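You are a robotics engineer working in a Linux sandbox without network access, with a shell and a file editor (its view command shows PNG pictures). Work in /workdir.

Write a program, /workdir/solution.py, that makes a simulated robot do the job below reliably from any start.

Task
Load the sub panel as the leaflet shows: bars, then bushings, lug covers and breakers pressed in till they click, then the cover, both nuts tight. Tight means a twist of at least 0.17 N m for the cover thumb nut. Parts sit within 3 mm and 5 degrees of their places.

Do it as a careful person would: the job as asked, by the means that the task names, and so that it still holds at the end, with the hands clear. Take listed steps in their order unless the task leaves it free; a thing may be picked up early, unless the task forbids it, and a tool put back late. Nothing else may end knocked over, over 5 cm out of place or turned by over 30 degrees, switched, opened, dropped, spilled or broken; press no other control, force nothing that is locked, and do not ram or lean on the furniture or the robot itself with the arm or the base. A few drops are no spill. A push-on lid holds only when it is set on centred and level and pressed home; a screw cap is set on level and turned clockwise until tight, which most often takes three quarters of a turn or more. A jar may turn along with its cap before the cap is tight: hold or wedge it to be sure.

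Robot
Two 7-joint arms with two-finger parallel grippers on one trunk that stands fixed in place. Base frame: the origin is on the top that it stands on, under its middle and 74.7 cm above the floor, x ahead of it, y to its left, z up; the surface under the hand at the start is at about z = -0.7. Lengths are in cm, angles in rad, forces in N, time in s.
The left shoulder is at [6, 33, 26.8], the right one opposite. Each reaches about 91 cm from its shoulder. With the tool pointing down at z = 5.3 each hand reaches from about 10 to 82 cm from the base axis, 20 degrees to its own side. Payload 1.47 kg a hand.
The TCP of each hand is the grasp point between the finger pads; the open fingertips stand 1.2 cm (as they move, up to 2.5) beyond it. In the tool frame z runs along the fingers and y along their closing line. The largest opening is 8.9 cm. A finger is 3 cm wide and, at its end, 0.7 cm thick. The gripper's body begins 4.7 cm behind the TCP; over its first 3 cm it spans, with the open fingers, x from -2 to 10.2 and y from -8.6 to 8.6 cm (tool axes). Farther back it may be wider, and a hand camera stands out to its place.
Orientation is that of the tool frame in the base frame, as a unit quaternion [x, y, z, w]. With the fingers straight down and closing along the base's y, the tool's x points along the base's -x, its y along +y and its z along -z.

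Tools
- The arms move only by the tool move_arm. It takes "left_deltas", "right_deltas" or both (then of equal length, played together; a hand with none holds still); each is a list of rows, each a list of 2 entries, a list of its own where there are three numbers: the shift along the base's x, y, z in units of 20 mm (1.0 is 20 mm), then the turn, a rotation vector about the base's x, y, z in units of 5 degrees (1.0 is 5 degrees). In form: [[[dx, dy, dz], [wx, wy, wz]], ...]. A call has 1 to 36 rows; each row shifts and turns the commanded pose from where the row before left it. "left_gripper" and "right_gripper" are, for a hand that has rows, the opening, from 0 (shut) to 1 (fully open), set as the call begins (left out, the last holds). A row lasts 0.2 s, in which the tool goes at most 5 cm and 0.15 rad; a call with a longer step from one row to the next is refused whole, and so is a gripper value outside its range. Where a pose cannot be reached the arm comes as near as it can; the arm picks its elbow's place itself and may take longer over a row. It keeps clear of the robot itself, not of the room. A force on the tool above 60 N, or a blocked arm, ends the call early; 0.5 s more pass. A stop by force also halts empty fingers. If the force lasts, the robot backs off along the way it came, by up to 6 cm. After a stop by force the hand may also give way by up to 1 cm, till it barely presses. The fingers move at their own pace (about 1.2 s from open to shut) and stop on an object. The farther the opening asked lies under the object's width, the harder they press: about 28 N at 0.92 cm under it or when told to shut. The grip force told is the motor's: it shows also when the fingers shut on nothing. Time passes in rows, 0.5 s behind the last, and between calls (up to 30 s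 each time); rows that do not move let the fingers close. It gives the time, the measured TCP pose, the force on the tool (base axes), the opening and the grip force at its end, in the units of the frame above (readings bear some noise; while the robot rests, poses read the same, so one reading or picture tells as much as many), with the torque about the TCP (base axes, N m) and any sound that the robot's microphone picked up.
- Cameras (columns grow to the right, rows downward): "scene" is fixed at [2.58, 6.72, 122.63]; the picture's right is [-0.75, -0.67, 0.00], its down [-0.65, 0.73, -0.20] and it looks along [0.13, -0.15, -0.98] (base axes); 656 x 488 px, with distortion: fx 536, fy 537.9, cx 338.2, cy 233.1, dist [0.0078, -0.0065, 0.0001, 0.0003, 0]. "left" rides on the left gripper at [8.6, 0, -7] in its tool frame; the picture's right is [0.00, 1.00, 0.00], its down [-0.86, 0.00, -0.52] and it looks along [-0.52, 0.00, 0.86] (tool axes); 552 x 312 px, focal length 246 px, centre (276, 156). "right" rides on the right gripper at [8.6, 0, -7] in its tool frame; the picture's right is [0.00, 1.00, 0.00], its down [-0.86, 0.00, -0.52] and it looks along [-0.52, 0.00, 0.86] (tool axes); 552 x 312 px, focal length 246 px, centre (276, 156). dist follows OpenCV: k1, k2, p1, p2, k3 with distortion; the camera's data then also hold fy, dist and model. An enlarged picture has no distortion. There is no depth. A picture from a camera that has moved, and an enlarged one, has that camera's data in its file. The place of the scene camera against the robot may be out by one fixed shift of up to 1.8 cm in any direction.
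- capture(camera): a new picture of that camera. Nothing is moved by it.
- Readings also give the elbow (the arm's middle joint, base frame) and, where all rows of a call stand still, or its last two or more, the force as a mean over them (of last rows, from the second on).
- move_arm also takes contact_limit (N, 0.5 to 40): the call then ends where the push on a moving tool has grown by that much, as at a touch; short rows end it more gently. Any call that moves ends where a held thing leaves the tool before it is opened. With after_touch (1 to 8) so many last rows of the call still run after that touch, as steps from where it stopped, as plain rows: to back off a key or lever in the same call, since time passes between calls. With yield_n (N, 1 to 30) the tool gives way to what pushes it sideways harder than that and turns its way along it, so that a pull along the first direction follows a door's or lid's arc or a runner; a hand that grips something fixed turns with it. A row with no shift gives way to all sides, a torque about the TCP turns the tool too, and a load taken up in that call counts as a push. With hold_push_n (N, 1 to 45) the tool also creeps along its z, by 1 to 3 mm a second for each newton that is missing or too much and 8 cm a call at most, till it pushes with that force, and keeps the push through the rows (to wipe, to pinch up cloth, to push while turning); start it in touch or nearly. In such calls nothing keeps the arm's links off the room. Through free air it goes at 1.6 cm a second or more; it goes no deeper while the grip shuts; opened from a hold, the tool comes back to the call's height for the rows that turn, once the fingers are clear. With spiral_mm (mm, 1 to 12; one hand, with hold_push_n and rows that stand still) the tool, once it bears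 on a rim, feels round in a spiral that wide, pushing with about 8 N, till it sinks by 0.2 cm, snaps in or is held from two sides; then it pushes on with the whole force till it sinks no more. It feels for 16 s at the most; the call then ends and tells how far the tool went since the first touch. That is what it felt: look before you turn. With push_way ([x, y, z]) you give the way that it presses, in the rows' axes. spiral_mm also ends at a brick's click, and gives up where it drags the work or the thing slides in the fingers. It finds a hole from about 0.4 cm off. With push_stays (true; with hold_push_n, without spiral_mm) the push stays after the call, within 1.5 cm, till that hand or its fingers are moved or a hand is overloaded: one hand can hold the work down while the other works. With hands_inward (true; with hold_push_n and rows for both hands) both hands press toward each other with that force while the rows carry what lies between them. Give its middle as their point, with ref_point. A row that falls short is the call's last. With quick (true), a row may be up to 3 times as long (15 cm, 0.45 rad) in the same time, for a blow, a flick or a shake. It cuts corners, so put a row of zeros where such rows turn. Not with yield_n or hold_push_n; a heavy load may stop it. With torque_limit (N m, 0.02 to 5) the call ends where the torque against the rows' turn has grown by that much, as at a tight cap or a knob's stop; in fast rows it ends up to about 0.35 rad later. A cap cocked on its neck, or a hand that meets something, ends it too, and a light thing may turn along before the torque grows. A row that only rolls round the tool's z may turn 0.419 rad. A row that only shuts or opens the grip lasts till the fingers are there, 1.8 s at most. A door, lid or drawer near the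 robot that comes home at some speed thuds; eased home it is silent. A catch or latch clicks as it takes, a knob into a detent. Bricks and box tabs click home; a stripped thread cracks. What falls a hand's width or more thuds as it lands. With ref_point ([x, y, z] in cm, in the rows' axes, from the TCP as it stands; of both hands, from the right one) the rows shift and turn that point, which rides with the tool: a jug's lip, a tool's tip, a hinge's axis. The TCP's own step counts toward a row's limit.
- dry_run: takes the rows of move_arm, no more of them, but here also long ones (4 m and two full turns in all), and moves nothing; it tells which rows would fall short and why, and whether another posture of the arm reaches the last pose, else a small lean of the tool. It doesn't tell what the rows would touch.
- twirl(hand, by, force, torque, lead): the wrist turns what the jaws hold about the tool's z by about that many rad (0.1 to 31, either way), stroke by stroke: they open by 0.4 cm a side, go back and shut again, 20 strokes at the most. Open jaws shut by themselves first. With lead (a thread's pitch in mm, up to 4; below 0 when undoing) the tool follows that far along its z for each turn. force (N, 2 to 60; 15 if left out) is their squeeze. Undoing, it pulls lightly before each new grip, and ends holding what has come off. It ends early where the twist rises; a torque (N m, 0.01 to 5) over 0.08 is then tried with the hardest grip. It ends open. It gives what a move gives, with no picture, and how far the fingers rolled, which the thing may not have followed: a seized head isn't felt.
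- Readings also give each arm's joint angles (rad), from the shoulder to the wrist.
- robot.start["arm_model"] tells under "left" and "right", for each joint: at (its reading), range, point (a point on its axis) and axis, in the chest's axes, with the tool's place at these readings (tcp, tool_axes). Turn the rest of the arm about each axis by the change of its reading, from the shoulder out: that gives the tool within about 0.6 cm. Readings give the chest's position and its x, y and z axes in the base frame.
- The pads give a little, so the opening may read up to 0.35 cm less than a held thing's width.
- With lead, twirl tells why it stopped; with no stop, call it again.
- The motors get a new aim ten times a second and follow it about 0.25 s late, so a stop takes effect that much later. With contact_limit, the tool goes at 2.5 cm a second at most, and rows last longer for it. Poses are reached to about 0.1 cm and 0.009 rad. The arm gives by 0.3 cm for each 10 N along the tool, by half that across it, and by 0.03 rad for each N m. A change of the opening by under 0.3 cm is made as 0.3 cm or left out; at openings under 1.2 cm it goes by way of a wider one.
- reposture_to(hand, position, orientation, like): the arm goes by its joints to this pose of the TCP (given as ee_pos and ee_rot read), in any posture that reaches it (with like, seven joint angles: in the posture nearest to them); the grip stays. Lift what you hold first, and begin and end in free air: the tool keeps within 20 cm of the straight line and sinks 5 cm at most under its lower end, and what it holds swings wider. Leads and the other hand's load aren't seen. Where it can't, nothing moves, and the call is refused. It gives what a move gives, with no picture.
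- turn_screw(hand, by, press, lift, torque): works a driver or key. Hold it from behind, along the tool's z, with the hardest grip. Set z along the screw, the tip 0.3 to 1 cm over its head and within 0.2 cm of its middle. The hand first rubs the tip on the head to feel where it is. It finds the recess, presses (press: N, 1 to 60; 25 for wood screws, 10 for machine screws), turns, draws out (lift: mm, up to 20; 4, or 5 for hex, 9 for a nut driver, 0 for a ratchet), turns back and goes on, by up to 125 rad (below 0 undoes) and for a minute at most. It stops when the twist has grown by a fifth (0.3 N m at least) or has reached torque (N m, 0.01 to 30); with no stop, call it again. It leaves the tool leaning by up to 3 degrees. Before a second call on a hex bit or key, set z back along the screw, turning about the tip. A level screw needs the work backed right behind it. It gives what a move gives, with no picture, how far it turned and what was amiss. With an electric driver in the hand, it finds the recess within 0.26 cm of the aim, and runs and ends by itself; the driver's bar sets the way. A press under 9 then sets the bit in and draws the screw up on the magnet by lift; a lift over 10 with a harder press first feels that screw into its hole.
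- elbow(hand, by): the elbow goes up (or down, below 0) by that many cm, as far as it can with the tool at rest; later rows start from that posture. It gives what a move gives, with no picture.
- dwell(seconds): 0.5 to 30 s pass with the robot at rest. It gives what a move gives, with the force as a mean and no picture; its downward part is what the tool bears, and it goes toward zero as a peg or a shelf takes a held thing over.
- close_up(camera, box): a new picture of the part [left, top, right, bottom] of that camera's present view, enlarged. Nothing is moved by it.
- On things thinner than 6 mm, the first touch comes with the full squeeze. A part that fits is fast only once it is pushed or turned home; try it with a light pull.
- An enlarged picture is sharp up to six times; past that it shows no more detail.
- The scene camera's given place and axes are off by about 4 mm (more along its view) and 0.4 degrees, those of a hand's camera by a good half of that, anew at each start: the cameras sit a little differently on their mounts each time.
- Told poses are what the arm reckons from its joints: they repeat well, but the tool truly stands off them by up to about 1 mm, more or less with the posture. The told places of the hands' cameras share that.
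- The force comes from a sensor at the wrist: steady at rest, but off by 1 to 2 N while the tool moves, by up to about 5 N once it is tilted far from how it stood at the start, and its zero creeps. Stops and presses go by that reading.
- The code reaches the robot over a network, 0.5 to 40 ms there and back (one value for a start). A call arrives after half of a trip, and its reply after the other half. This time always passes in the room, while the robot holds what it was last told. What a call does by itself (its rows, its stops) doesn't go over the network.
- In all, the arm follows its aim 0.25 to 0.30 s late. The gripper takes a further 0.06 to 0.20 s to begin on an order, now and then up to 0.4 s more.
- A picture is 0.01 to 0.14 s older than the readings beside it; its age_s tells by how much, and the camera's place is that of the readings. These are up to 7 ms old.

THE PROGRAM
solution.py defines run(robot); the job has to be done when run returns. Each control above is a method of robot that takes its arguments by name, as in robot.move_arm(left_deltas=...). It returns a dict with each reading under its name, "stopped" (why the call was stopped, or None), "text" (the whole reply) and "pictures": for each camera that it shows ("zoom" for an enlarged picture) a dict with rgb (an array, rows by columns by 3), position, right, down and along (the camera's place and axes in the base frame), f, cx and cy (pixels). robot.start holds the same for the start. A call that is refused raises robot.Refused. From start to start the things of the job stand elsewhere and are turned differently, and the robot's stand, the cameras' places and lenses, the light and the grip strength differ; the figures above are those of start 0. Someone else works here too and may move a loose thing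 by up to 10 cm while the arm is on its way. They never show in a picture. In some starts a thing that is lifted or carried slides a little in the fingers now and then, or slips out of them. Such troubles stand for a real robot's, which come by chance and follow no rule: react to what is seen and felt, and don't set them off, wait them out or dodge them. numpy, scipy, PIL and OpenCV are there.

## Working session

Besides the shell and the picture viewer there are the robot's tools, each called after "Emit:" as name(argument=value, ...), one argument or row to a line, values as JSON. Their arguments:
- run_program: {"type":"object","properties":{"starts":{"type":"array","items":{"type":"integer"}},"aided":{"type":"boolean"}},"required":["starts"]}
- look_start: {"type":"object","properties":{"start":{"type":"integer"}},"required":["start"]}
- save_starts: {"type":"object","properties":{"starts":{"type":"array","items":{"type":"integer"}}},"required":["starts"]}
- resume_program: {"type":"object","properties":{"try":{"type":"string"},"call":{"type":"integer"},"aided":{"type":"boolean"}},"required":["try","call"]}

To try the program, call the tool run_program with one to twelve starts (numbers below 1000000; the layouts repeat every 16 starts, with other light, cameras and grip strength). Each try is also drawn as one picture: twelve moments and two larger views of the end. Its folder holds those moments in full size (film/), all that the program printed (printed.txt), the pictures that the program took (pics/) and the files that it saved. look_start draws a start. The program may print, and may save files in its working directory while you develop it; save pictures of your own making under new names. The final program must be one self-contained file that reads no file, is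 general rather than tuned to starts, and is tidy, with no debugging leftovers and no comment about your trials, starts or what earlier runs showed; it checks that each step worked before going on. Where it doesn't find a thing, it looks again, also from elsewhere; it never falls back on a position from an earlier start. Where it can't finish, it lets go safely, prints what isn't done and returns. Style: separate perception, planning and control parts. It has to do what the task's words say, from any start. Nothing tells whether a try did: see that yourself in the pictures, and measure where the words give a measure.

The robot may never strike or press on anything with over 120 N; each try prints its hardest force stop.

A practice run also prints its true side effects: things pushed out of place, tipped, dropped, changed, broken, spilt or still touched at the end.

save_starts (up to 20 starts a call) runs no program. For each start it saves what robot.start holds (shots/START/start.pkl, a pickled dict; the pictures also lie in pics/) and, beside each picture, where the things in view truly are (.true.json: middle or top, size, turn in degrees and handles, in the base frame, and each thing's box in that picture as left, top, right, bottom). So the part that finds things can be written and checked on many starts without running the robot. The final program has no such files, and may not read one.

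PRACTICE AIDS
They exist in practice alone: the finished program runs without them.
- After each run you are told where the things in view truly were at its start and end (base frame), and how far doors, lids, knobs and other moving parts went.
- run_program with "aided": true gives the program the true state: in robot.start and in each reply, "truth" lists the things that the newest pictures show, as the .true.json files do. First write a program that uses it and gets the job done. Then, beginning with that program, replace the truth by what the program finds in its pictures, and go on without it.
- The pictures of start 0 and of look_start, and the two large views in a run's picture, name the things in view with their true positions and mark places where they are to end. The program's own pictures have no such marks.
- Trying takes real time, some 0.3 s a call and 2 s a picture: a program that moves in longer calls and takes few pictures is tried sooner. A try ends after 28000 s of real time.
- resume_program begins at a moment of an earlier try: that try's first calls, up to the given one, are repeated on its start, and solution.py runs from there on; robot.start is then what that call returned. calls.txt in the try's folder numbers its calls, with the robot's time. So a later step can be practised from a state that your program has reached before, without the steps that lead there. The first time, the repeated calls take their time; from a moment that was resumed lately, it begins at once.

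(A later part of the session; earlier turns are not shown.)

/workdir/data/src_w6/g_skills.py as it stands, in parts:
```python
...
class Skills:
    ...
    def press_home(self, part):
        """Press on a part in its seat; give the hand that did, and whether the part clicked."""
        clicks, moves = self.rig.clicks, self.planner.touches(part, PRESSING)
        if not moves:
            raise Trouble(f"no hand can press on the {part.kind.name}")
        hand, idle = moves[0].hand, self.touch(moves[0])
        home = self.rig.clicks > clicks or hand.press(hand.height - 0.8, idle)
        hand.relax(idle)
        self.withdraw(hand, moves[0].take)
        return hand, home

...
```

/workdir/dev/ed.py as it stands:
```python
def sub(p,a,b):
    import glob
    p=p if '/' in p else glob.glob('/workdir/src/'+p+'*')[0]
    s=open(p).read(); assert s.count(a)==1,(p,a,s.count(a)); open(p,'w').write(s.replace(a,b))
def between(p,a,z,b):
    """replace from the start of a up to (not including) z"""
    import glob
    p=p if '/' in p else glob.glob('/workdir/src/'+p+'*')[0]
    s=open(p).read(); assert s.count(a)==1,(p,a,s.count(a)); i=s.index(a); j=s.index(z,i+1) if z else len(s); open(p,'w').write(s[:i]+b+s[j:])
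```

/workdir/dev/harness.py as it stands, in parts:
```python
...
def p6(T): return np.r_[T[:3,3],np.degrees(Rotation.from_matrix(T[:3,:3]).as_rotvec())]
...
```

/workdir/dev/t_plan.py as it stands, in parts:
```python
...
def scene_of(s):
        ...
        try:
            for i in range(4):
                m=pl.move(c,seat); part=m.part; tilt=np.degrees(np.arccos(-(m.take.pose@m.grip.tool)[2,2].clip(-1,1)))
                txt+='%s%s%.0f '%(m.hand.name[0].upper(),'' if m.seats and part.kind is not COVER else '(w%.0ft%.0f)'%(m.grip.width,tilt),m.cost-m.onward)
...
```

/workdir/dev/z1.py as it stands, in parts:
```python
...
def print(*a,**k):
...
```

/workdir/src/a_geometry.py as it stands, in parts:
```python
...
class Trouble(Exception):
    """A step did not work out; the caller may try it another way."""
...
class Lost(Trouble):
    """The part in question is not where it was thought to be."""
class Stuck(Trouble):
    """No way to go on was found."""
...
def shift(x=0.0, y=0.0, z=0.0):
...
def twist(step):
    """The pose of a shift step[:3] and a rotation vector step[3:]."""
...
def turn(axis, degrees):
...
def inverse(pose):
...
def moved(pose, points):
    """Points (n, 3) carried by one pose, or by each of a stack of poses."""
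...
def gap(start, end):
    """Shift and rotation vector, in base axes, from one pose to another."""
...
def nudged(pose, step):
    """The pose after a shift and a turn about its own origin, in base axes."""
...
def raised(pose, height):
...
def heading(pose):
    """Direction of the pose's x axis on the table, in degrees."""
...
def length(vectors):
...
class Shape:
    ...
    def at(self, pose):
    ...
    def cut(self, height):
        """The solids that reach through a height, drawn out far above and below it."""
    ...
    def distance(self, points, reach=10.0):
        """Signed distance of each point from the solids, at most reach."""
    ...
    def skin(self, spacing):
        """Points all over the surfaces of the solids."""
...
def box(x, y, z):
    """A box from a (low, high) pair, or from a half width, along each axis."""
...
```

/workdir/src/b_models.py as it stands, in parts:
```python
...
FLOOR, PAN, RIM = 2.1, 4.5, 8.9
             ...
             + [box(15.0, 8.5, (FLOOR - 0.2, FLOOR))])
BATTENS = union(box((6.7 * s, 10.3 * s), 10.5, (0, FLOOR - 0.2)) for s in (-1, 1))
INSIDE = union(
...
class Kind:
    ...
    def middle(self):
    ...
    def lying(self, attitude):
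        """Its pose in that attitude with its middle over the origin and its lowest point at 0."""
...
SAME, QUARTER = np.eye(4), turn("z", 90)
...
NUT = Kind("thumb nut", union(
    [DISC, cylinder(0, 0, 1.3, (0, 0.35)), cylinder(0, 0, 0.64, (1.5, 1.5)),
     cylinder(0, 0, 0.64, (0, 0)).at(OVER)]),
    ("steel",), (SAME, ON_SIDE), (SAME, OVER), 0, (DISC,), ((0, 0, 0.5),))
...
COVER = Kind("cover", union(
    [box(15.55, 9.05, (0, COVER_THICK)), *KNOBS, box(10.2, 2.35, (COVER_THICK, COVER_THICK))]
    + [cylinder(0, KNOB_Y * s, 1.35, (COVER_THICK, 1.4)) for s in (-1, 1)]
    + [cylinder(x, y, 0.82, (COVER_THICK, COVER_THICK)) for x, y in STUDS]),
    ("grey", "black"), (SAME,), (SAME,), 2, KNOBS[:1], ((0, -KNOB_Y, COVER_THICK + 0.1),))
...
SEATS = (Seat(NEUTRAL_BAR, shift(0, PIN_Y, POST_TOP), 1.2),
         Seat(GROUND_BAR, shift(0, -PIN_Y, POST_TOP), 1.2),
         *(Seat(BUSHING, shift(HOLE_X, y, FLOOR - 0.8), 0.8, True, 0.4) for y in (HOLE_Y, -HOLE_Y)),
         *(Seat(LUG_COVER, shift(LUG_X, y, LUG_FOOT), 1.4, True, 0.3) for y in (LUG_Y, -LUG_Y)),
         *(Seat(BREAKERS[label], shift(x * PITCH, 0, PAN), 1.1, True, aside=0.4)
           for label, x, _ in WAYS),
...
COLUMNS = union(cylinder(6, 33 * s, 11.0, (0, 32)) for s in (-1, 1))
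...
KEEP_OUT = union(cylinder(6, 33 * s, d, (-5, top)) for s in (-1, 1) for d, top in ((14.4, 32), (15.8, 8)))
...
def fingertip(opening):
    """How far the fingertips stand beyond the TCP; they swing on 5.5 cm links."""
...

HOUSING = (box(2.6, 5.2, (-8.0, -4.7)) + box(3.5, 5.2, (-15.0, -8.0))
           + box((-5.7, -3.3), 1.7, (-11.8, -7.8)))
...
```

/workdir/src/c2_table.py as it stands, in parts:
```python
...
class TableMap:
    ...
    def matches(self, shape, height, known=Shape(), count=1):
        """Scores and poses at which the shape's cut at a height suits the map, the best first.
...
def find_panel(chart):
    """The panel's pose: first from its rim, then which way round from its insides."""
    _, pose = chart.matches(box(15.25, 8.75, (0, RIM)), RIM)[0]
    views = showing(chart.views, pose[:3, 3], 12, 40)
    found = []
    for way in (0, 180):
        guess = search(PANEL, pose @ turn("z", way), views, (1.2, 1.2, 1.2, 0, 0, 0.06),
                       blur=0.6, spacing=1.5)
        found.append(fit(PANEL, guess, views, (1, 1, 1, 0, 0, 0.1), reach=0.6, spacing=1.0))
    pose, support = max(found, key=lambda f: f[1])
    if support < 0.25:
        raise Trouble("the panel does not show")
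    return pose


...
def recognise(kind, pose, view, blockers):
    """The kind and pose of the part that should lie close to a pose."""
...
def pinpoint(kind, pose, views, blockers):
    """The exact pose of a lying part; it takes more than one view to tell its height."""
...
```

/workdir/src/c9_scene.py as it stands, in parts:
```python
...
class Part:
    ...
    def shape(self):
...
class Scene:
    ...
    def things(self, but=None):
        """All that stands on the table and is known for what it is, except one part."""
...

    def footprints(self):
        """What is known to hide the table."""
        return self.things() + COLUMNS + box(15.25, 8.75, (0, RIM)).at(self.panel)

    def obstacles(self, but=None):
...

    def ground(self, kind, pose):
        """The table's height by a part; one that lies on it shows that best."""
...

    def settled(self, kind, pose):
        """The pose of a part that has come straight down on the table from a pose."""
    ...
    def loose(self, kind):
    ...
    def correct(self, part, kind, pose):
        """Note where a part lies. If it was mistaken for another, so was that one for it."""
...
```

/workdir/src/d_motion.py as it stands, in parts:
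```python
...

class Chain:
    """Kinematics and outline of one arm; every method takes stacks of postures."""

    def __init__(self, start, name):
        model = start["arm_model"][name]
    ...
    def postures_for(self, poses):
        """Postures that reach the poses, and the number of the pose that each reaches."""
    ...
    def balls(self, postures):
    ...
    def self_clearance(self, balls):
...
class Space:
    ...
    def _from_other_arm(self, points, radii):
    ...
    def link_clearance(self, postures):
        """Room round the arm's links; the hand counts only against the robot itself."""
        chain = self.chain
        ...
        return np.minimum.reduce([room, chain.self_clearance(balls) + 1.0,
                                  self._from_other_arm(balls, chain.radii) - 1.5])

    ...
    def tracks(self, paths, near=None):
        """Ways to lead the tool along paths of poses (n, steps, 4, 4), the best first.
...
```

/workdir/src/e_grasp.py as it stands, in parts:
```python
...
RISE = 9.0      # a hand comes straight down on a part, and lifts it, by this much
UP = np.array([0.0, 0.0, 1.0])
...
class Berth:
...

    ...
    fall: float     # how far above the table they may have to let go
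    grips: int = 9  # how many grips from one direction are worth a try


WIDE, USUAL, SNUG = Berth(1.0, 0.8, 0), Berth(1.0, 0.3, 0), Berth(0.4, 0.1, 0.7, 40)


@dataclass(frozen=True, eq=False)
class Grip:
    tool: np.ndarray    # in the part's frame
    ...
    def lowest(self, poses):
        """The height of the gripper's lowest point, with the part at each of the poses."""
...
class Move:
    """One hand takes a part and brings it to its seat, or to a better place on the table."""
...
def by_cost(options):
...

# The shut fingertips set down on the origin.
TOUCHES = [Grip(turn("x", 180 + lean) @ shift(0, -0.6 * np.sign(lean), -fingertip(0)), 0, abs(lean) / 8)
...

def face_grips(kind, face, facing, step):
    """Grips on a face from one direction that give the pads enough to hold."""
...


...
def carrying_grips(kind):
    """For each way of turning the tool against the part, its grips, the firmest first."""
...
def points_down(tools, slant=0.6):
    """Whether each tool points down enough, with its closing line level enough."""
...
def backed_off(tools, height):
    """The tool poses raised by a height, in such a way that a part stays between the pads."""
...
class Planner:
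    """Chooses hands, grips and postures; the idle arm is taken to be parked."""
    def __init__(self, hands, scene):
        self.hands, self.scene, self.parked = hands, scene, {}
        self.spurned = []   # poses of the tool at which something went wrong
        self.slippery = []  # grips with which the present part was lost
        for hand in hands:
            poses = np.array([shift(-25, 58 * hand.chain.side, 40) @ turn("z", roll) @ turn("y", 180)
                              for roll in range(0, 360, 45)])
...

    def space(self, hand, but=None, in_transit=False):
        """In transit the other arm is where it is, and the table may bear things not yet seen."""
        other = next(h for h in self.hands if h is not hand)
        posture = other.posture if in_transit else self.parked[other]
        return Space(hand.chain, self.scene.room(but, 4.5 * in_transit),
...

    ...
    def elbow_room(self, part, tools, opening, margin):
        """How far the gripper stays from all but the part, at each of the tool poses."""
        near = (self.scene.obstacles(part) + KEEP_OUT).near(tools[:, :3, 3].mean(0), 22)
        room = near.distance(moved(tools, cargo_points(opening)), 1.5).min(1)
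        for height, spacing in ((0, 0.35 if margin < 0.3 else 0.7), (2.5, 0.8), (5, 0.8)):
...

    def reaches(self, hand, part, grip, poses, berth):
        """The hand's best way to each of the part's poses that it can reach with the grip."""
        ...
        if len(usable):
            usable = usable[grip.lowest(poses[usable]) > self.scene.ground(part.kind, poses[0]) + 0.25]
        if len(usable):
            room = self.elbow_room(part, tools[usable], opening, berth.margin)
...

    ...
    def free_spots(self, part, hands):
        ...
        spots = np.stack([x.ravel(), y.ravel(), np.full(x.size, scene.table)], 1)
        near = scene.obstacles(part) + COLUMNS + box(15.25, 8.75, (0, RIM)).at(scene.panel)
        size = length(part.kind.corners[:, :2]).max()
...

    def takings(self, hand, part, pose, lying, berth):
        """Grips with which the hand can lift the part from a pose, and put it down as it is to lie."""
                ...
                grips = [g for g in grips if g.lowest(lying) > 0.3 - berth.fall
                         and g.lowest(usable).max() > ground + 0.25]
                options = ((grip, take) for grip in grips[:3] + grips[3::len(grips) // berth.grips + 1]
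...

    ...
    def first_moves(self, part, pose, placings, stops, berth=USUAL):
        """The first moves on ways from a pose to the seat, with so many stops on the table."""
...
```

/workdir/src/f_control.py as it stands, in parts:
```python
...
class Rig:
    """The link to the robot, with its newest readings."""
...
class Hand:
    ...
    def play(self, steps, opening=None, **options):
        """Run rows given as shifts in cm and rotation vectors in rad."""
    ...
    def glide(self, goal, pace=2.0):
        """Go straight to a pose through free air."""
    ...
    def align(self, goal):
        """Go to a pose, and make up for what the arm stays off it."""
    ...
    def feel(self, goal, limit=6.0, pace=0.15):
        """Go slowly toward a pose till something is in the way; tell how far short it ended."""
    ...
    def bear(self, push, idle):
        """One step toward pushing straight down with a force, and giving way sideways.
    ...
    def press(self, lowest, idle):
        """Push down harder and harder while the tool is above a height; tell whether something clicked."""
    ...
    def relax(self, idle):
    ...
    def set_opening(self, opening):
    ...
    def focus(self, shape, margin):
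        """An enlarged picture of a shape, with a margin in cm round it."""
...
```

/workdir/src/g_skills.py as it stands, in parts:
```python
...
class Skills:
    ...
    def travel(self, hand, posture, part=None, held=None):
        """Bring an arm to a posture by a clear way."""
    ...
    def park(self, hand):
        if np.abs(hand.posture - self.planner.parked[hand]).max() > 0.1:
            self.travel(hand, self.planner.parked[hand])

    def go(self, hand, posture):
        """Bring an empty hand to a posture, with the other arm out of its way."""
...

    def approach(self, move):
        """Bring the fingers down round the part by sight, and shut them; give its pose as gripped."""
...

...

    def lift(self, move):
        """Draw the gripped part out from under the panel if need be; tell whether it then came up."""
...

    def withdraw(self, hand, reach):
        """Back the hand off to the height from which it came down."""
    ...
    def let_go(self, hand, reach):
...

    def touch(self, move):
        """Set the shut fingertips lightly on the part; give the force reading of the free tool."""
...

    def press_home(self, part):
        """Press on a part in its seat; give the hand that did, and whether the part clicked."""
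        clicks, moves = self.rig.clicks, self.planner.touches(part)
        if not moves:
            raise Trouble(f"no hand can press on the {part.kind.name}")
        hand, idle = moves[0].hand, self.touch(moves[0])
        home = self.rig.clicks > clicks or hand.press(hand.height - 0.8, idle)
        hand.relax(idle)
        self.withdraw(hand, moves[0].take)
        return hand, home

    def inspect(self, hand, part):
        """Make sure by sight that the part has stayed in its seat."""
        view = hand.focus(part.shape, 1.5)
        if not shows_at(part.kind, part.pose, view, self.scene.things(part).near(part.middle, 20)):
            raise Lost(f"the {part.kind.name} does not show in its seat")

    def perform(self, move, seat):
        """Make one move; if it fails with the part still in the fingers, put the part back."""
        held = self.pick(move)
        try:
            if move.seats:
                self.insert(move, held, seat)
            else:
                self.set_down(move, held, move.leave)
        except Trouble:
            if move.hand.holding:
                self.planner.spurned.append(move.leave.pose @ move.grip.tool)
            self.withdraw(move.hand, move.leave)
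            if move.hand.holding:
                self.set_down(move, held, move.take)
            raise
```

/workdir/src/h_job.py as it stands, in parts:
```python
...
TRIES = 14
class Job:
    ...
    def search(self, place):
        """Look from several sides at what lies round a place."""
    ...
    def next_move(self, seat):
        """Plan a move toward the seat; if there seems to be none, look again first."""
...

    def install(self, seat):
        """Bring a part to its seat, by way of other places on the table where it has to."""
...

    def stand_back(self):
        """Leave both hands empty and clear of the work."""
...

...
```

```bash
cd /workdir
grep -n "DRAGGING" data/src_w6/*.py; sed -n '/def drags/,/def move/p' data/src_w6/e_grasp.py | head -50; sed -n '/def move/,$p' data/src_w6/e_grasp.py | head -50
```

```text
data/src_w6/e_grasp.py:89:DRAGGING = [touch(lean, pitch) for lean in range(-40, 41, 20) for pitch in (0, -7, 7, -15, 15, -22, 22)]
data/src_w6/e_grasp.py:309:        for move, way in itertools.product(self.touches(part, DRAGGING)[:6], ways[:12]):
data/src_w6/g_skills.py:199:        if move.grip in DRAGGING:
    def drags(self, part):
        """Moves that draw the part out of a tight place by its top."""
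        near = (self.scene.obstacles(part) + COLUMNS).near(part.middle, 20)
        ways = np.array([5 * turn("z", a)[:3, 0] for a in range(0, 360, 15)])
        ways = ways[np.argsort(-near.distance(part.middle + ways + 2 * UP))]
        points = part.shape.skin(0.5)
        for move, way in itertools.product(self.touches(part, DRAGGING)[:6], ways[:12]):
            path = np.array([shift(*way * share) for share in np.linspace(0, 1, 11)])
            room = near.distance(moved(path, points), 1).min(1)
            leaves = (self.reaches(move.hand, part, move.grip, path[::5] @ move.take.pose, SNUG)
                      if room.min() > min(0, room[0]) - 0.05 else [])
            if len(leaves) == 3:
                yield replace(move, leave=replace(move.take, pose=path[-1] @ move.take.pose))


    def move(self, parts, seat):
        """The next move toward the seat, for whichever of the parts gets there most easily."""
        placings = self.placings(parts[0], seat)
        if not placings:
            raise Stuck(f"no hand reaches the seat of the {seat.kind.name}")
        for berth, stops in itertools.product((USUAL, SNUG), range(4)):
            moves = [m for part in parts for m in self.first_moves(part, part.pose, placings, stops, berth)]
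            if moves:
                return by_cost(moves)[0]
        for part in parts:
            for move in self.drags(part):
                return move
        raise Stuck(f"no hand can get hold of the {seat.kind.name}")

    def touches(self, part, grips):
        """Moves that set a hand's shut fingertips on top of the part, the best first."""
        top = shift(*part.middle[:2], moved(part.pose, part.kind.corners)[:, 2].max())
        poses = np.array([top @ turn("z", heading(self.scene.panel) + a) for a in range(0, 360, 10)])
        moves = [Move(part, hand, grip, reach, reach, False) for hand in self.hands for grip in grips
                 for reach in self.reaches(hand, part, grip, poses, Berth(0.4, 0.2))]
        return sorted(moves, key=lambda m: m.cost + length(m.take.posture - m.hand.posture))

    def drags(self, part):
        """Moves that draw the part out of a tight place by its top."""
        near = (self.scene.obstacles(part) + COLUMNS).near(part.middle, 20)
        ways = np.array([5 * turn("z", a)[:3, 0] for a in range(0, 360, 15)])
        ways = ways[np.argsort(-near.distance(part.middle + ways + 2 * UP))]
        points = part.shape.skin(0.5)
        for move, way in itertools.product(self.touches(part, DRAGGING)[:6], ways[:12]):
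            path = np.array([shift(*way * share) for share in np.linspace(0, 1, 11)])
            room = near.distance(moved(path, points), 1).min(1)
            leaves = (self.reaches(move.hand, part, move.grip, path[::5] @ move.take.pose, SNUG)
                      if room.min() > min(0, room[0]) - 0.05 else [])
            if len(leaves) == 3:
                yield replace(move, leave=replace(move.take, pose=path[-1] @ move.take.pose))
```

```bash
cd /workdir; cat > dev/r.py <<'E'
from ed import *
between('e_',"# The shut fingertips set down on the origin.","def face_grips",'''def fingertip_grip(lean, x, y):
    """The shut fingertips set down on the origin, or a little beside it."""
    tool = turn("x", 180 + lean) @ shift(x, y - 0.6 * np.sign(lean), -fingertip(0))
    return Grip(tool, 0, abs(lean) / 8 + abs(x) + abs(y))


PRESSING = [fingertip_grip(lean, 0, 0) for lean in (0, -8, 8, -15, 15)]
DRAGGING = [fingertip_grip(0, x, y) for x in (0, -0.7, 0.7, -1.3, 1.3, -1.5, 1.5) for y in (0, -0.6, 0.6)]


''')
between('e_',"    def move(self, parts, seat):",None,'''    def touches(self, part, grips):
        """Moves that set a hand's shut fingertips on top of the part, the best first."""
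        top = shift(*part.middle[:2], moved(part.pose, part.kind.corners)[:, 2].max())
        poses = np.array([top @ turn("z", heading(self.scene.panel) + a) for a in range(0, 360, 10)])
        moves = []
        for hand, grip in itertools.product(self.hands, grips):
            for reach in self.reaches(hand, part, grip, poses, SNUG):
                tool = inverse(part.pose) @ reach.pose @ grip.tool
                take = replace(reach, pose=part.pose)
                moves.append(Move(part, hand, replace(grip, tool=tool), take, take, False))
        return sorted(moves, key=lambda m: m.cost + length(m.take.posture - m.hand.posture))

    def drags(self, part):
        """Moves that draw the part by its top out of a tight place, toward the open."""
        near = (self.scene.obstacles(part) + COLUMNS).near(part.middle, 25)
        ways = np.array([far * turn("z", a)[:3, 0] for a in range(0, 360, 10) for far in (2.5, 5)])
        openness = near.distance(part.middle + ways + 2 * UP) - near.distance(part.middle + 2 * UP)
        touches, body = self.touches(part, DRAGGING), part.shape.skin(0.5)
        for way in ways[np.argsort(-openness)[:np.sum(openness > 0.5)]]:
            path = np.array([shift(*way * share) for share in np.linspace(0, 1, 11)])
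            room = near.distance(moved(path, body), 1).min(1)
            for move in touches[:12] if room.min() > min(0.3, room[0] - 0.05) else ():
                if len(self.reaches(move.hand, part, move.grip, path[::2] @ part.pose, SNUG)) == 6:
                    yield replace(move, leave=replace(move.take, pose=path[-1] @ part.pose))

    def move(self, parts, seat, stops=0):
        """The next move toward the seat, for whichever of the parts gets there most easily.

        The part is to make at least so many stops on the table.
        """
        placings = self.placings(parts[0], seat)
        if not placings:
            raise Stuck(f"no hand reaches the seat of the {seat.kind.name}")
        for berth, count in itertools.product((USUAL, SNUG), range(stops, 4)):
            moves = [m for p in parts for m in self.first_moves(p, p.pose, placings, count, berth)]
            if moves:
                return by_cost(moves)[0]
        for move in itertools.chain(*map(self.drags, parts)):
            return move
        raise Stuck(f"no hand can get hold of the {seat.kind.name}")

    def hemmed_in(self, part):
        """Whether the part will be hard to get hold of once the cover is on."""
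        cover = COVER.shape.at(raised(self.scene.panel, RIM))
        later = Planner(self.hands, replace(self.scene, fixtures=self.scene.fixtures + cover))
        return cover.distance(part.middle, 20) < 16 and not any(
            later.takings(hand, part, part.pose, part.kind.lying(SAME), USUAL) for hand in self.hands)
''')
sub('g_',"self.planner.touches(part)","self.planner.touches(part, PRESSING)")
between('g_',"    def approach(self, move):","    def lift(self, move):",'''    def approach(self, move, short=0.0):
        """Bring the fingers down to the part by sight, or to a height short of it."""
        hand, part, pose, kind = move.hand, move.part, move.take.pose, move.part.kind
        blockers = self.scene.around(part)
        views = [hand.focus(kind.shape.at(pose), 2.0)]
        self.scene.correct(part, *recognise(kind, pose, views[0], blockers))
        if part.kind is not kind or length(gap(pose, part.pose) * (1, 1, 1, 5, 5, 5)) > 1.2:
            raise Trouble(f"the {kind.name} lies otherwise than was thought")
        for start, end in ((RISE, RISE / 2), (RISE / 2, short)):
            tool = part.pose @ move.grip.tool
            hand.glide(backed_off(tool, start))
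            hand.feel(backed_off(tool, end), pace=0.4)
            if length(gap(hand.pose, backed_off(tool, end)) * (1, 1, 1, 5, 5, 5)) > 0.45:
                self.planner.spurned.append(tool)
                raise Lost(f"the fingers did not get to the {kind.name}")
            views.append(hand.focus(part.shape, 1.0))
            part.pose = pinpoint(kind, part.pose, views, blockers)
        hand.align(backed_off(part.pose @ move.grip.tool, short))

    def hover(self, move):
        """Bring the empty hand over the part, ready to come down on it."""
        move.hand.set_opening(move.take.opening if move.grip.width else 0)
        try:
            self.go(move.hand, move.take.posture)
        except NoWay:
            self.planner.spurned.append(move.take.pose @ move.grip.tool)
            raise

    def pick(self, move):
        """Grip and lift the part; give how it is held."""
        hand, grip, part = move.hand, move.grip, move.part
        self.hover(move)
        try:
            self.approach(move)
            if grip.settle:
                hand.feel(raised(hand.pose, -grip.settle), 4.0)
            hand.set_opening(grip.width - 1.2)
            view = hand.focus(part.shape, 1.0)
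            held = inverse(hand.pose) @ pinpoint(part.kind, part.pose, [view], self.scene.around(part))
            if abs(hand.opening - grip.width + 0.1) > 0.35 or not self.lift(move):
                self.planner.spurned.append(part.pose @ grip.tool)
                raise Lost(f"the {part.kind.name} could not be lifted")
        except Trouble:
            self.let_go(hand, move.take)
            raise
        self.withdraw(hand, move.take)
        return twist(gap(SAME, held @ grip.tool) * (1, 0, 1, 0, 1, 0)) @ inverse(grip.tool)

''')
between('g_',"    def touch(self, move):","    def inspect(",'''    def press_home(self, part):
        """Press on a part in its seat; give the hand that did, and whether the part clicked."""
        clicks, moves = self.rig.clicks, self.planner.touches(part, PRESSING)
        if not moves:
            raise Trouble(f"no hand can press on the {part.kind.name}")
        hand, tool = moves[0].hand, part.pose @ moves[0].grip.tool
        self.hover(moves[0])
        try:
            hand.glide(backed_off(tool, RISE - 1))
            hand.feel(backed_off(tool, 1.0), pace=0.4)
            idle = hand.force
            if hand.feel(backed_off(tool, -0.4), 4.0) > 1.2:
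                raise Lost(f"the fingertips met something above the {part.kind.name}")
            home = self.rig.clicks > clicks or hand.press(hand.height - 0.8, idle)
            hand.relax(idle)
        finally:
            self.withdraw(hand, moves[0].take)
        return hand, home

    def drag(self, move):
        """Set the shut fingertips flat on the part, and draw it along the table."""
        hand, part, step = move.hand, move.part, gap(move.take.pose, move.leave.pose)
        self.hover(move)
        try:
            self.approach(move, 0.7)
            idle = hand.force
            hand.feel(raised(hand.pose, -1.2), 3.0, 0.06)
            for _ in range(4):
                hand.bear(4.0, idle)
                hand.play([step / 20] * 5, contact_limit=12.0)
            part.pose = nudged(part.pose, step)
        finally:
            self.withdraw(hand, move.take)

''')
sub('g_',"self.scene.things(part).near(part.middle, 20)):","self.scene.around(part)):")
sub('g_',"""        held = self.pick(move)
""","""        if not move.grip.width:
            return self.drag(move)
        held = self.pick(move)
""")
sub('c9',"    def footprints(self):",'''    def around(self, part):
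        """What may hide a part from a camera close to it."""
        return self.things(part).near(part.middle, 20)

    def footprints(self):''')
between('h_',"    def install(self, seat):","    def stand_back(",'''    def attempt(self, move, seat):
        """Make a move; if the part gets lost over it, look for it."""
        try:
            self.skills.perform(move, seat)
        except Lost as trouble:
            print(f"Looking again: {trouble}.")
            self.planner.slippery.append(move.grip)
            self.scene.parts.remove(move.part)
            self.search(move.hand.pose[:3, 3])
        except Trouble as trouble:
            print(f"Trying again: {trouble}.")

    def free_nuts(self):
        """Bring the nuts into the open that the cover would hem in."""
        seat = next(seat for seat in SEATS if seat.kind is NUT)
        with suppress(Stuck):
            for _ in range(TRIES // 2):
                parts = [part for part in self.scene.loose(NUT) if self.planner.hemmed_in(part)]
                if not parts:
                    return
                self.attempt(self.planner.move(parts, seat, stops=1), seat)

    def install(self, seat):
        """Bring a part to its seat, by way of other places on the table where it has to."""
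        if seat.kind is COVER:
            self.free_nuts()
        self.planner.slippery.clear()
        for _ in range(TRIES):
            move = self.next_move(seat)
            self.attempt(move, seat)
            if move.part.seated:
                return
        raise Stuck(f"the {seat.kind.name} could not be seated")

''')
sub('/workdir/dev/t_plan.py',"""        try:
            for i in range(4):""","""        try:
            for i in range(4 if seat.kind is COVER else 0):
                ps=[p for p in S.loose(NUT) if pl.hemmed_in(p)]
                if not ps: break
                m=pl.move(ps,SEATS[-2],1); txt+='<nut %s w%.0f %.0f to %s>'%(m.hand.name[0],m.grip.width,m.cost-m.onward,m.leave.pose[:2,3].round(1)); m.part.pose=S.settled(NUT,m.leave.pose)
            for i in range(4):""")
E
cd dev; python3 r.py; time (python3 t_plan.py 21 & python3 t_plan.py 18; wait)
```

```text
18 y15 t128 neu:R9|gro:R9|bus:R12|bus:R(w3t22)12 R10|lug:L11|lug:R(w2t45)16 R8|60:R(w8t60)7 R7|20:L(w8t30)8 R9|15:R(w8t45)7 R7|30:L(w8t30)8 R4|GFI:R(w8t30)18 R7|15:R(w8t45)6 L(w8t30)8 L7|cov:!!no hand can ge|thu:L(w3t45)10 L9|thu:!!no hand can ge
21 y14 t151 neu:L10|gro:R9|bus:L8|bus:L15|lug:L10|lug:R9|60:R(w8t45)6 R5|20:L(w6t15)6 R(w8t45)6 R7|15:L(w6t0)6 R(w8t45)7 R7|30:L(w8t30)10 L5|GFI:R(w8t45)7 R7|15:R(w8t45)6 L(w8t30)8 L7|cov:!!no hand can ge|thu:L(w3t7)11 L6|thu:!!no hand can ge
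real	2m31.455s
user	4m52.491s
sys	0m0.845s
```

```bash
cd /workdir; cat > dev/r.py <<'E'
from t_plan import *
for s,xy in ((18,(18.3,26.7)),(21,(15.5,29.2))):
    S=scene_of(s); rig=Rig(R); pl=Planner(list(rig.hands.values()),S)
    print([pl.parked[h] for h in pl.hands])
    for seat in SEATS[:-3]:
        p=S.loose(seat.kind)[0]; p.pose=S.panel@seat.pose; p.seated=True
    part=min(S.loose(NUT),key=lambda p:length(p.middle[:2]-xy)); out=[]
    top = shift(*part.middle[:2], moved(part.pose, part.kind.corners)[:, 2].max())
    poses = np.array([top @ turn("z", heading(S.panel) + a) for a in range(0, 360, 10)])
    for g in DRAGGING:
        room=pl.elbow_room(part,poses@g.tool,0.4,-0.3)
        for k in np.flatnonzero(room>-0.1): out.append((round(float(room[k]),2),tuple(g.tool[:2,3].round(1).tolist()),10*int(k),poses[k]@g.tool))
    for o in sorted(out,key=lambda o:-o[0])[:4]:
      print(o[:3]); T=o[3]
      for h in pl.hands:
        sp=pl.space(h,part); c=h.chain
        for hh in (0,9):
          q=c.postures_for(raised(T,hh)[None])[0]
          if not len(q): print('    ',h.name,'none'); continue
          b=c.balls(q); L=(c.links>=2)&(c.links<7)
          print('    ',h.name,hh,'obst',(sp.obstacles.distance(b[:,L],12)-c.radii[L]).min(1).round(1),'self',(c.self_clearance(b)+1).round(1),'other',(sp._from_other_arm(b,c.radii)-1.5).round(1))
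E
cd dev; time python3 r.py
```

```text
[array([-2.463, -0.241,  0.   ,  1.8  ,  0.   ,  1.583, -0.107]), array([-2.463, -0.242,  0.   ,  1.8  , -0.   ,  1.584, -1.678])]
(0.1, (-1.5, -0.6), 90)
     left 0 obst [6.8 6.8] self [ 2.6 -4.7] other [40.  38.5]
     left none
     right 0 obst [ 6.8  6.8  6.8  1.1  6.8 -5.5] self [20.  20.  19.8 19.4 19.1 16.6] other [0.6 0.6 0.6 0.6 0.6 0.6]
     right 9 obst [ 6.8  6.8  6.8  2.5  6.8 -4.7] self [19.4 19.4 19.2 18.9 18.6 16.4] other [-1.3 -1.3 -1.3 -1.3 -1.3 -1.4]
(0.06, (-0.7, 0.0), 90)
     left 0 obst [6.8 6.8] self [ 2.9 -4.3] other [40.4 38.9]
     left 9 obst [6.8 0.2] self [ 2.7 -5.2] other [40.  25.5]
     right 0 obst [ 6.8  6.8  6.8  0.9  6.8 -5.8] self [20.  20.  19.8 19.4 19.  16.5] other [0.6 0.6 0.6 0.6 0.6 0.6]
     right 9 obst [ 6.8  6.8  6.8  3.   6.8 -4.3] self [19.4 19.3 19.2 18.8 18.5 16.4] other [-1.1 -1.1 -1.1 -1.1 -1.1 -1.3]
(0.06, (-0.7, 0.6), 90)
     left 0 obst [6.8 6.8] self [ 2.6 -4.7] other [41.  38.1]
     left none
     right 0 obst [ 6.8  6.5  6.8  0.7  6.8 -5.6] self [19.9 19.9 19.7 19.3 18.9 16.5] other [0.2 0.2 0.2 0.2 0.2 0.2]
     right 9 obst [ 6.8  6.8  6.8  3.2  6.8 -4.1] self [19.3 19.3 19.1 18.7 18.4 16.3] other [-1.5 -1.5 -1.5 -1.5 -1.5 -1.7]
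(0.06, (-0.7, -0.6), 90)
     left 0 obst [6.8 6.8] self [ 3.3 -3.8] other [39.7 39.7]
     left 9 obst [6.8 0.2] self [ 3.4 -4.8] other [39.4 25.9]
     right 0 obst [ 6.8  6.8  6.8  1.2  6.8 -5.8] self [20.  20.  19.8 19.4 19.  16.6] other [1.1 1.1 1.1 1.1 1.1 1.1]
     right 9 obst [ 6.8  6.8  6.8  3.   6.8 -4.4] self [19.4 19.4 19.2 18.9 18.6 16.4] other [-0.7 -0.7 -0.7 -0.7 -0.7 -1. ]
[array([-2.463, -0.241,  0.   ,  1.8  ,  0.   ,  1.583, -0.107]), array([-2.463, -0.242,  0.   ,  1.8  , -0.   ,  1.584, -1.678])]
real	0m1.247s
user	0m1.331s
sys	0m0.109s
```

```bash
cd /workdir; cp dev/r.py dev/r2.py; cat > dev/r.py <<'E'
from ed import *
sub('b_',"HOUSING = (box(2.6, 5.2, (-8.0, -4.7)) + box(3.5, 5.2, (-15.0, -8.0))","HOUSING = (box(2.1, 5.2, (-7.7, -4.7)) + box(3.5, 5.2, (-15.0, -7.7))")
sub('b_',"BATTENS = ","BULK = box(15.25, 8.75, (0, RIM))\nBATTENS = ")
sub('c9',"box(15.25, 8.75, (0, RIM)).at(self.panel)","BULK.at(self.panel)")
sub('c2',"chart.matches(box(15.25, 8.75, (0, RIM)), RIM)","chart.matches(BULK, RIM)")
sub('e_',"box(15.25, 8.75, (0, RIM)).at(scene.panel)","BULK.at(scene.panel)")
sub('e_',"for x in (0, -0.7, 0.7, -1.3, 1.3, -1.5, 1.5) for y in (0, -0.6, 0.6)]","for x in (0, -0.5, 0.5, -1, 1, -1.4, 1.4) for y in (0, -0.5, 0.5)]")
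sub('e_',"""        near = (self.scene.obstacles(part) + KEEP_OUT).near(tools[:, :3, 3].mean(0), 22)
""","""        place = tools[:, :3, 3].mean(0)
        near = (self.scene.obstacles(part) + KEEP_OUT).near(place, 22)
        if not self.scene.is_over_panel(place):
            near += box(15.25, 8.75, (FLOOR, RIM)).at(self.scene.panel)
""")
sub('c9',"    def ground(self",'''    def is_over_panel(self, point):
        return BULK.cut(FLOOR).at(self.panel).distance(point) < 0

    def ground(self''')
between('e_',"        for hand in hands:\n            poses = np.array([shift(-25","    def space(","\n")
sub('e_',"self.hands, self.scene, self.parked = hands, scene, {}","self.hands, self.scene = hands, scene")
sub('e_',"self.parked[other]","PARKED")
sub('g_',"""self.planner.parked[hand]).max() > 0.1:
            self.travel(hand, self.planner.parked[hand])""","""PARKED).max() > 0.1:
            self.travel(hand, PARKED)""")
sub('d_',"\n\n\nclass Chain:","\nPARKED = np.array([-2.7, 0.1, 0, 1.2, 0, 1.85, -0.8])   # turned away from the table\n\n\nclass Chain:")
sub('/workdir/dev/r2.py',"    print([pl.parked[h] for h in pl.hands])\n","    print([h.chain.tool(PARKED[None])[0,:3,3] for h in pl.hands])\n")
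open('/workdir/dev/r2.py','a').write('''    try:
        t0=time.time(); m=pl.move([part],SEATS[-2],1); print(m.hand.name,m.grip.width,m.cost,p6(m.take.pose@m.grip.tool),m.leave.pose[:3,3],time.time()-t0)
    except Stuck as e: print(e)
''')
E
cd dev; python3 r.py; python3 r2.py
```

```text
[array([-35.992,  52.869,  47.316]), array([-36.014, -52.862,  47.305])]
(0.21, (-1.0, 0.0), 90)
     left 0 obst [6.8 6.8] self [ 2.7 -4.6] other [41.1 42.5]
     left 9 obst [ 6.8 -0.3] self [ 2.1 -5.4] other [43.7 26.1]
     right 0 obst [ 6.8  6.7  6.8  1.   6.8 -5.7] self [20.  20.  19.8 19.4 19.  16.5] other [0.4 0.4 0.4 0.4 0.4 0.4]
     right 9 obst [ 6.8  6.8  6.8  2.9  6.8 -4.4] self [19.4 19.3 19.2 18.8 18.5 16.4] other [0.5 0.5 0.5 0.5 0.5 0.5]
(0.21, (-1.0, -0.5), 90)
     left 0 obst [6.8 6.8] self [ 3.  -4.3] other [40.6 43.2]
     left 9 obst [ 6.8 -0.3] self [ 2.8 -5.1] other [43.  28.2]
     right 0 obst [ 6.8  6.8  6.8  1.2  6.8 -5.7] self [20.  20.  19.8 19.4 19.  16.6] other [0.8 0.8 0.8 0.8 0.8 0.8]
     right 9 obst [ 6.8  6.8  6.8  2.8  6.8 -4.5] self [19.4 19.4 19.2 18.9 18.6 16.4] other [0.8 0.8 0.8 0.8 0.8 0.8]
(0.16, (-1.4, -0.5), 90)
     left 0 obst [6.8 6.8] self [ 2.6 -4.7] other [40.7 42.5]
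     left 9 obst [ 6.8 -1. ] self [ 2.  -5.5] other [43.4 26.2]
     right 0 obst [ 6.8  6.8  6.8  1.2  6.8 -5.6] self [20.  20.  19.8 19.4 19.1 16.6] other [0.5 0.5 0.5 0.5 0.5 0.5]
     right 9 obst [ 6.8  6.8  6.8  2.5  6.8 -4.7] self [19.4 19.4 19.2 18.9 18.6 16.4] other [0.6 0.6 0.6 0.6 0.6 0.6]
(-0.01, (-1.4, 0.0), 90)
     left 0 obst [6.8 6.8] self [ 2.3 -5.1] other [41.3 41.8]
     left none
     right 0 obst [ 6.8  6.7  6.8  1.   6.8 -5.6] self [20.  20.  19.8 19.4 19.  16.5] other [0.2 0.2 0.2 0.2 0.2 0.2]
     right 9 obst [ 6.8  6.8  6.8  2.6  6.8 -4.6] self [19.4 19.3 19.2 18.8 18.5 16.4] other [0.2 0.2 0.2 0.2 0.2 0.2]
no hand can get hold of the thumb nut
[array([-35.992,  52.869,  47.316]), array([-36.014, -52.862,  47.305])]
no hand can get hold of the thumb nut
```

```bash
cd /workdir; cat > dev/r.py <<'E'
from ed import *
sub('d_',"self._from_other_arm(balls, chain.radii) - 1.5])","self._from_other_arm(balls, chain.radii + (chain.links < 7)) - 0.5])")
from t_plan import *
for s,xy in ((18,(18.3,26.7)),(21,(15.5,29.2))):
    S=scene_of(s); rig=Rig(R); pl=Planner(list(rig.hands.values()),S)
    for seat in SEATS[:-3]:
        p=S.loose(seat.kind)[0]; p.pose=S.panel@seat.pose; p.seated=True
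    part=min(S.loose(NUT),key=lambda p:length(p.middle[:2]-xy)); poses=part.pose@NUT.spins; out=[]
    for grips in carrying_grips(NUT):
      if not points_down(part.pose@grips[0].tool): continue
      for g in grips:
        if g.lowest(part.pose)<S.table+0.1: continue
        room=pl.elbow_room(part,poses@g.tool,3.0,-0.05)
        for k in np.flatnonzero(room>-0.05):
            T=poses[k]@g.tool; paths=np.stack([backed_off(T[None],h) for h in (RISE,RISE/2,0)],1)
            oth=[]
            for h in pl.hands:
              for hh in (0,9):
                q=h.chain.postures_for(raised(T,hh)[None])[0]; oth.append(round(float(pl.space(h,part).link_clearance(q).max()),1) if len(q) else None)
            out.append((round(float(room[k]),2),round(np.degrees(np.arccos(-T[2,2].clip(-1,1)))),round(heading(T)),round(float(g.lowest(part.pose)-S.table),2),round(float(g.cost),1),tuple(len(pl.space(h,part).tracks(paths)) for h in pl.hands),str(oth)))
    print(s,len(out)); [print('  ',o) for o in sorted(set(out))[::-1][:8]]
    print([(m.hand.name,round(m.cost)) for m in pl.touches(part,DRAGGING)])
    try:
        t0=time.time(); m=pl.move([part],SEATS[-2],1); print(m.hand.name,m.grip.width,m.cost,p6(m.take.pose@m.grip.tool),m.leave.pose[:3,3],time.time()-t0)
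    except Stuck as e: print(e)
E
cd dev; python3 r.py
```

```text
18 0
[('right', 18), ('right', 18), ('right', 20), ('left', 28), ('left', 28), ('left', 31)]
no hand can get hold of the thumb nut
21 16
   (0.46, 15, 10, 0.15, 6.2, (0, 5), '[3.5, 3.5, 2.0, 2.0]')
   (0.36, 15, 20, 0.15, 6.2, (0, 5), '[3.4, 3.3, 1.9, 1.8]')
   (0.27, 15, 10, 0.24, 6.1, (0, 5), '[None, 3.2, 1.7, 1.7]')
   (0.26, 15, 20, 0.24, 6.1, (0, 5), '[3.1, 3.0, 1.6, 1.5]')
   (0.01, 15, 20, 0.33, 6.0, (0, 5), '[2.8, 2.7, 1.3, 1.2]')
   (0.0, 22, 10, 0.26, 6.2, (1, 5), '[3.6, 3.5, 2.1, 2.0]')
   (-0.02, 15, 20, 0.19, 4.9, (0, 5), '[2.8, 2.7, 1.3, 1.2]')
   (-0.02, 15, 10, 0.33, 6.0, (0, 4), '[None, 2.9, 1.4, 1.4]')
[]
no hand can get hold of the thumb nut
```

```bash
cd /workdir; cat > dev/r.py <<'E'
from ed import *
sub('e_',"""            usable = usable[grip.lowest(poses[usable]) > self.scene.ground(part.kind, poses[0]) + 0.25]
""","""            ground = self.scene.ground(part.kind, poses[0])
            usable = usable[grip.lowest(poses[usable]) > ground + berth.headroom]
""")
sub('e_',"> ground + 0.25]","> ground + berth.headroom]")
sub('e_',"""are worth a try

""","""are worth a try

    @property
    def headroom(self):
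        \"\"\"How far the fingers keep above the table.\"\"\"
        return min(0.25, self.margin)

""")
from t_plan import *
for s,xy in ((18,(18.3,26.7)),(21,(15.5,29.2))):
    S=scene_of(s); rig=Rig(R); pl=Planner(list(rig.hands.values()),S)
    for seat in SEATS[:-3]:
        p=S.loose(seat.kind)[0]; p.pose=S.panel@seat.pose; p.seated=True
    part=min(S.loose(NUT),key=lambda p:length(p.middle[:2]-xy))
    if s==18:
        near = (S.obstacles(part) + COLUMNS).near(part.middle, 25); body=part.shape.skin(0.5); T=pl.touches(part,DRAGGING)
        for a in range(180,250,10):
            way=2.5*turn('z',a)[:3,0]; path = np.array([shift(*way * share) for share in np.linspace(0, 1, 6)])
            print(a,near.distance(moved(path, body), 1).min(1).round(2),[(pl.elbow_room(part,path@part.pose@m.grip.tool,0.4,-1).min().round(2).item(),len(pl.reaches(m.hand,part,m.grip,path@part.pose,SNUG))) for m in T[:4]])
    try:
        t0=time.time(); m=pl.move([part],SEATS[-2],1); print(m.hand.name,m.grip.width,m.cost,p6(m.take.pose@m.grip.tool),m.leave.pose[:3,3],time.time()-t0)
    except Stuck as e: print(e)
E
cd dev; python3 r.py | cut -c1-220
```

```text
180 [0.4  0.64 0.88 1.   1.   0.89] [(-1.850000023841858, 1), (-2.0299999713897705, 1), (-2.2100000381469727, 1), (-2.0299999713897705, 1)]
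190 [0.4  0.64 0.72 0.83 1.   0.93] [(-1.6399999856948853, 1), (-1.8600000143051147, 1), (-1.9900000095367432, 1), (-1.8600000143051147, 1)]
200 [0.4  0.58 0.55 0.61 0.78 1.  ] [(-1.350000023841858, 2), (-1.600000023841858, 1), (-1.690000057220459, 1), (-1.600000023841858, 1)]
210 [0.4  0.5  0.39 0.36 0.45 0.7 ] [(-1.0, 2), (-1.2699999809265137, 1), (-1.3300000429153442, 1), (-1.2699999809265137, 1)]
220 [0.4  0.42 0.24 0.13 0.14 0.4 ] [(-0.6000000238418579, 2), (-0.8799999952316284, 1), (-0.9200000166893005, 1), (-0.8799999952316284, 1)]
230 [ 0.4   0.36  0.1  -0.06 -0.09 -0.  ] [(-0.18000000715255737, 2), (-0.46000000834465027, 2), (-0.49000000953674316, 1), (-0.46000000834465027, 2)]
240 [ 0.4   0.3  -0.03 -0.23 -0.36 -0.32] [(-0.25, 4), (-0.10999999940395355, 3), (-0.07999999821186066, 1), (-0.10999999940395355, 3)]
no hand can get hold of the thumb nut
right 2.64 23.365752594412307 [ 16.768  29.429   2.168 176.447  15.78  -23.23 ] [ 30.    -14.     -0.503] 8.379388809204102
```

```bash
cd /workdir; cat dev/chk_grip.py | head -30; ls data | head -60 | tr '\n' ' '
```

```text
from tl import *
exec(open('../src/a_geometry.py').read()+open('../src/b_models.py').read())
L=load('/workdir/runs/004_start4/x2.pkl')
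ims=[]
for k in (0,1,2,4,5,6):
    q=stitch(L[2*k:2*k+2]); st=q['st']; T=np.eye(4); T[:3,:3]=Rot.from_quat(st['left_ee_rot']).as_matrix(); T[:3,3]=np.array(st['left_ee_pos'])
    T=shift(0.15,0,-0.35)@T
    S=(fingers_shape(st['left_opening'])+HOUSING+CAMERA_CASE).at(T)
    P,_=S.outline(q['position'],0.08); im=q['rgb'].copy()
    for u,v in proj(q,P).round().astype(int): cv2.circle(im,(u,v),0,(255,0,0),-1)
    ims.append(im[::-1,::-1] if 0 else im)
mont(ims,3,'/tmp/m1.png'); print(len(gripper_points(2.9)))
G.pkl cal.pkl ck16_11.pkl ck16_12.pkl ck16_2.pkl ck16_3.pkl ck16_5.pkl ck16_8.pkl ck16_bars.pkl ck16_nut.pkl ck16_survey.pkl col.pkl g_skills_old.py h_job_old.py scene16.pkl scene17.pkl scene18.pkl scene19.pkl scene20.pkl scene21.pkl scene22.pkl scene23.pkl scene24.pkl scene25.pkl scene26.pkl scene27.pkl scene28.pkl scene29.pkl scene30.pkl scene31.pkl src_w6 survey16.pkl survey17.pkl survey18.pkl survey19.pkl survey20.pkl survey21.pkl survey22.pkl survey23.pkl survey24.pkl survey25.pkl survey26.pkl survey27.pkl survey28.pkl survey29.pkl survey30.pkl survey31.pkl 
```

```bash
cd /workdir/dev; python3 chk_grip.py; python3 -c "
import cv2; im=cv2.imread('/tmp/m1.png'); print(im.shape); s=1500/im.shape[1]; cv2.imwrite('/workdir/pics/a.png',cv2.resize(im,None,fx=s,fy=s,interpolation=cv2.INTER_AREA))"
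```

```text
1214
(1238, 1656, 3)
```

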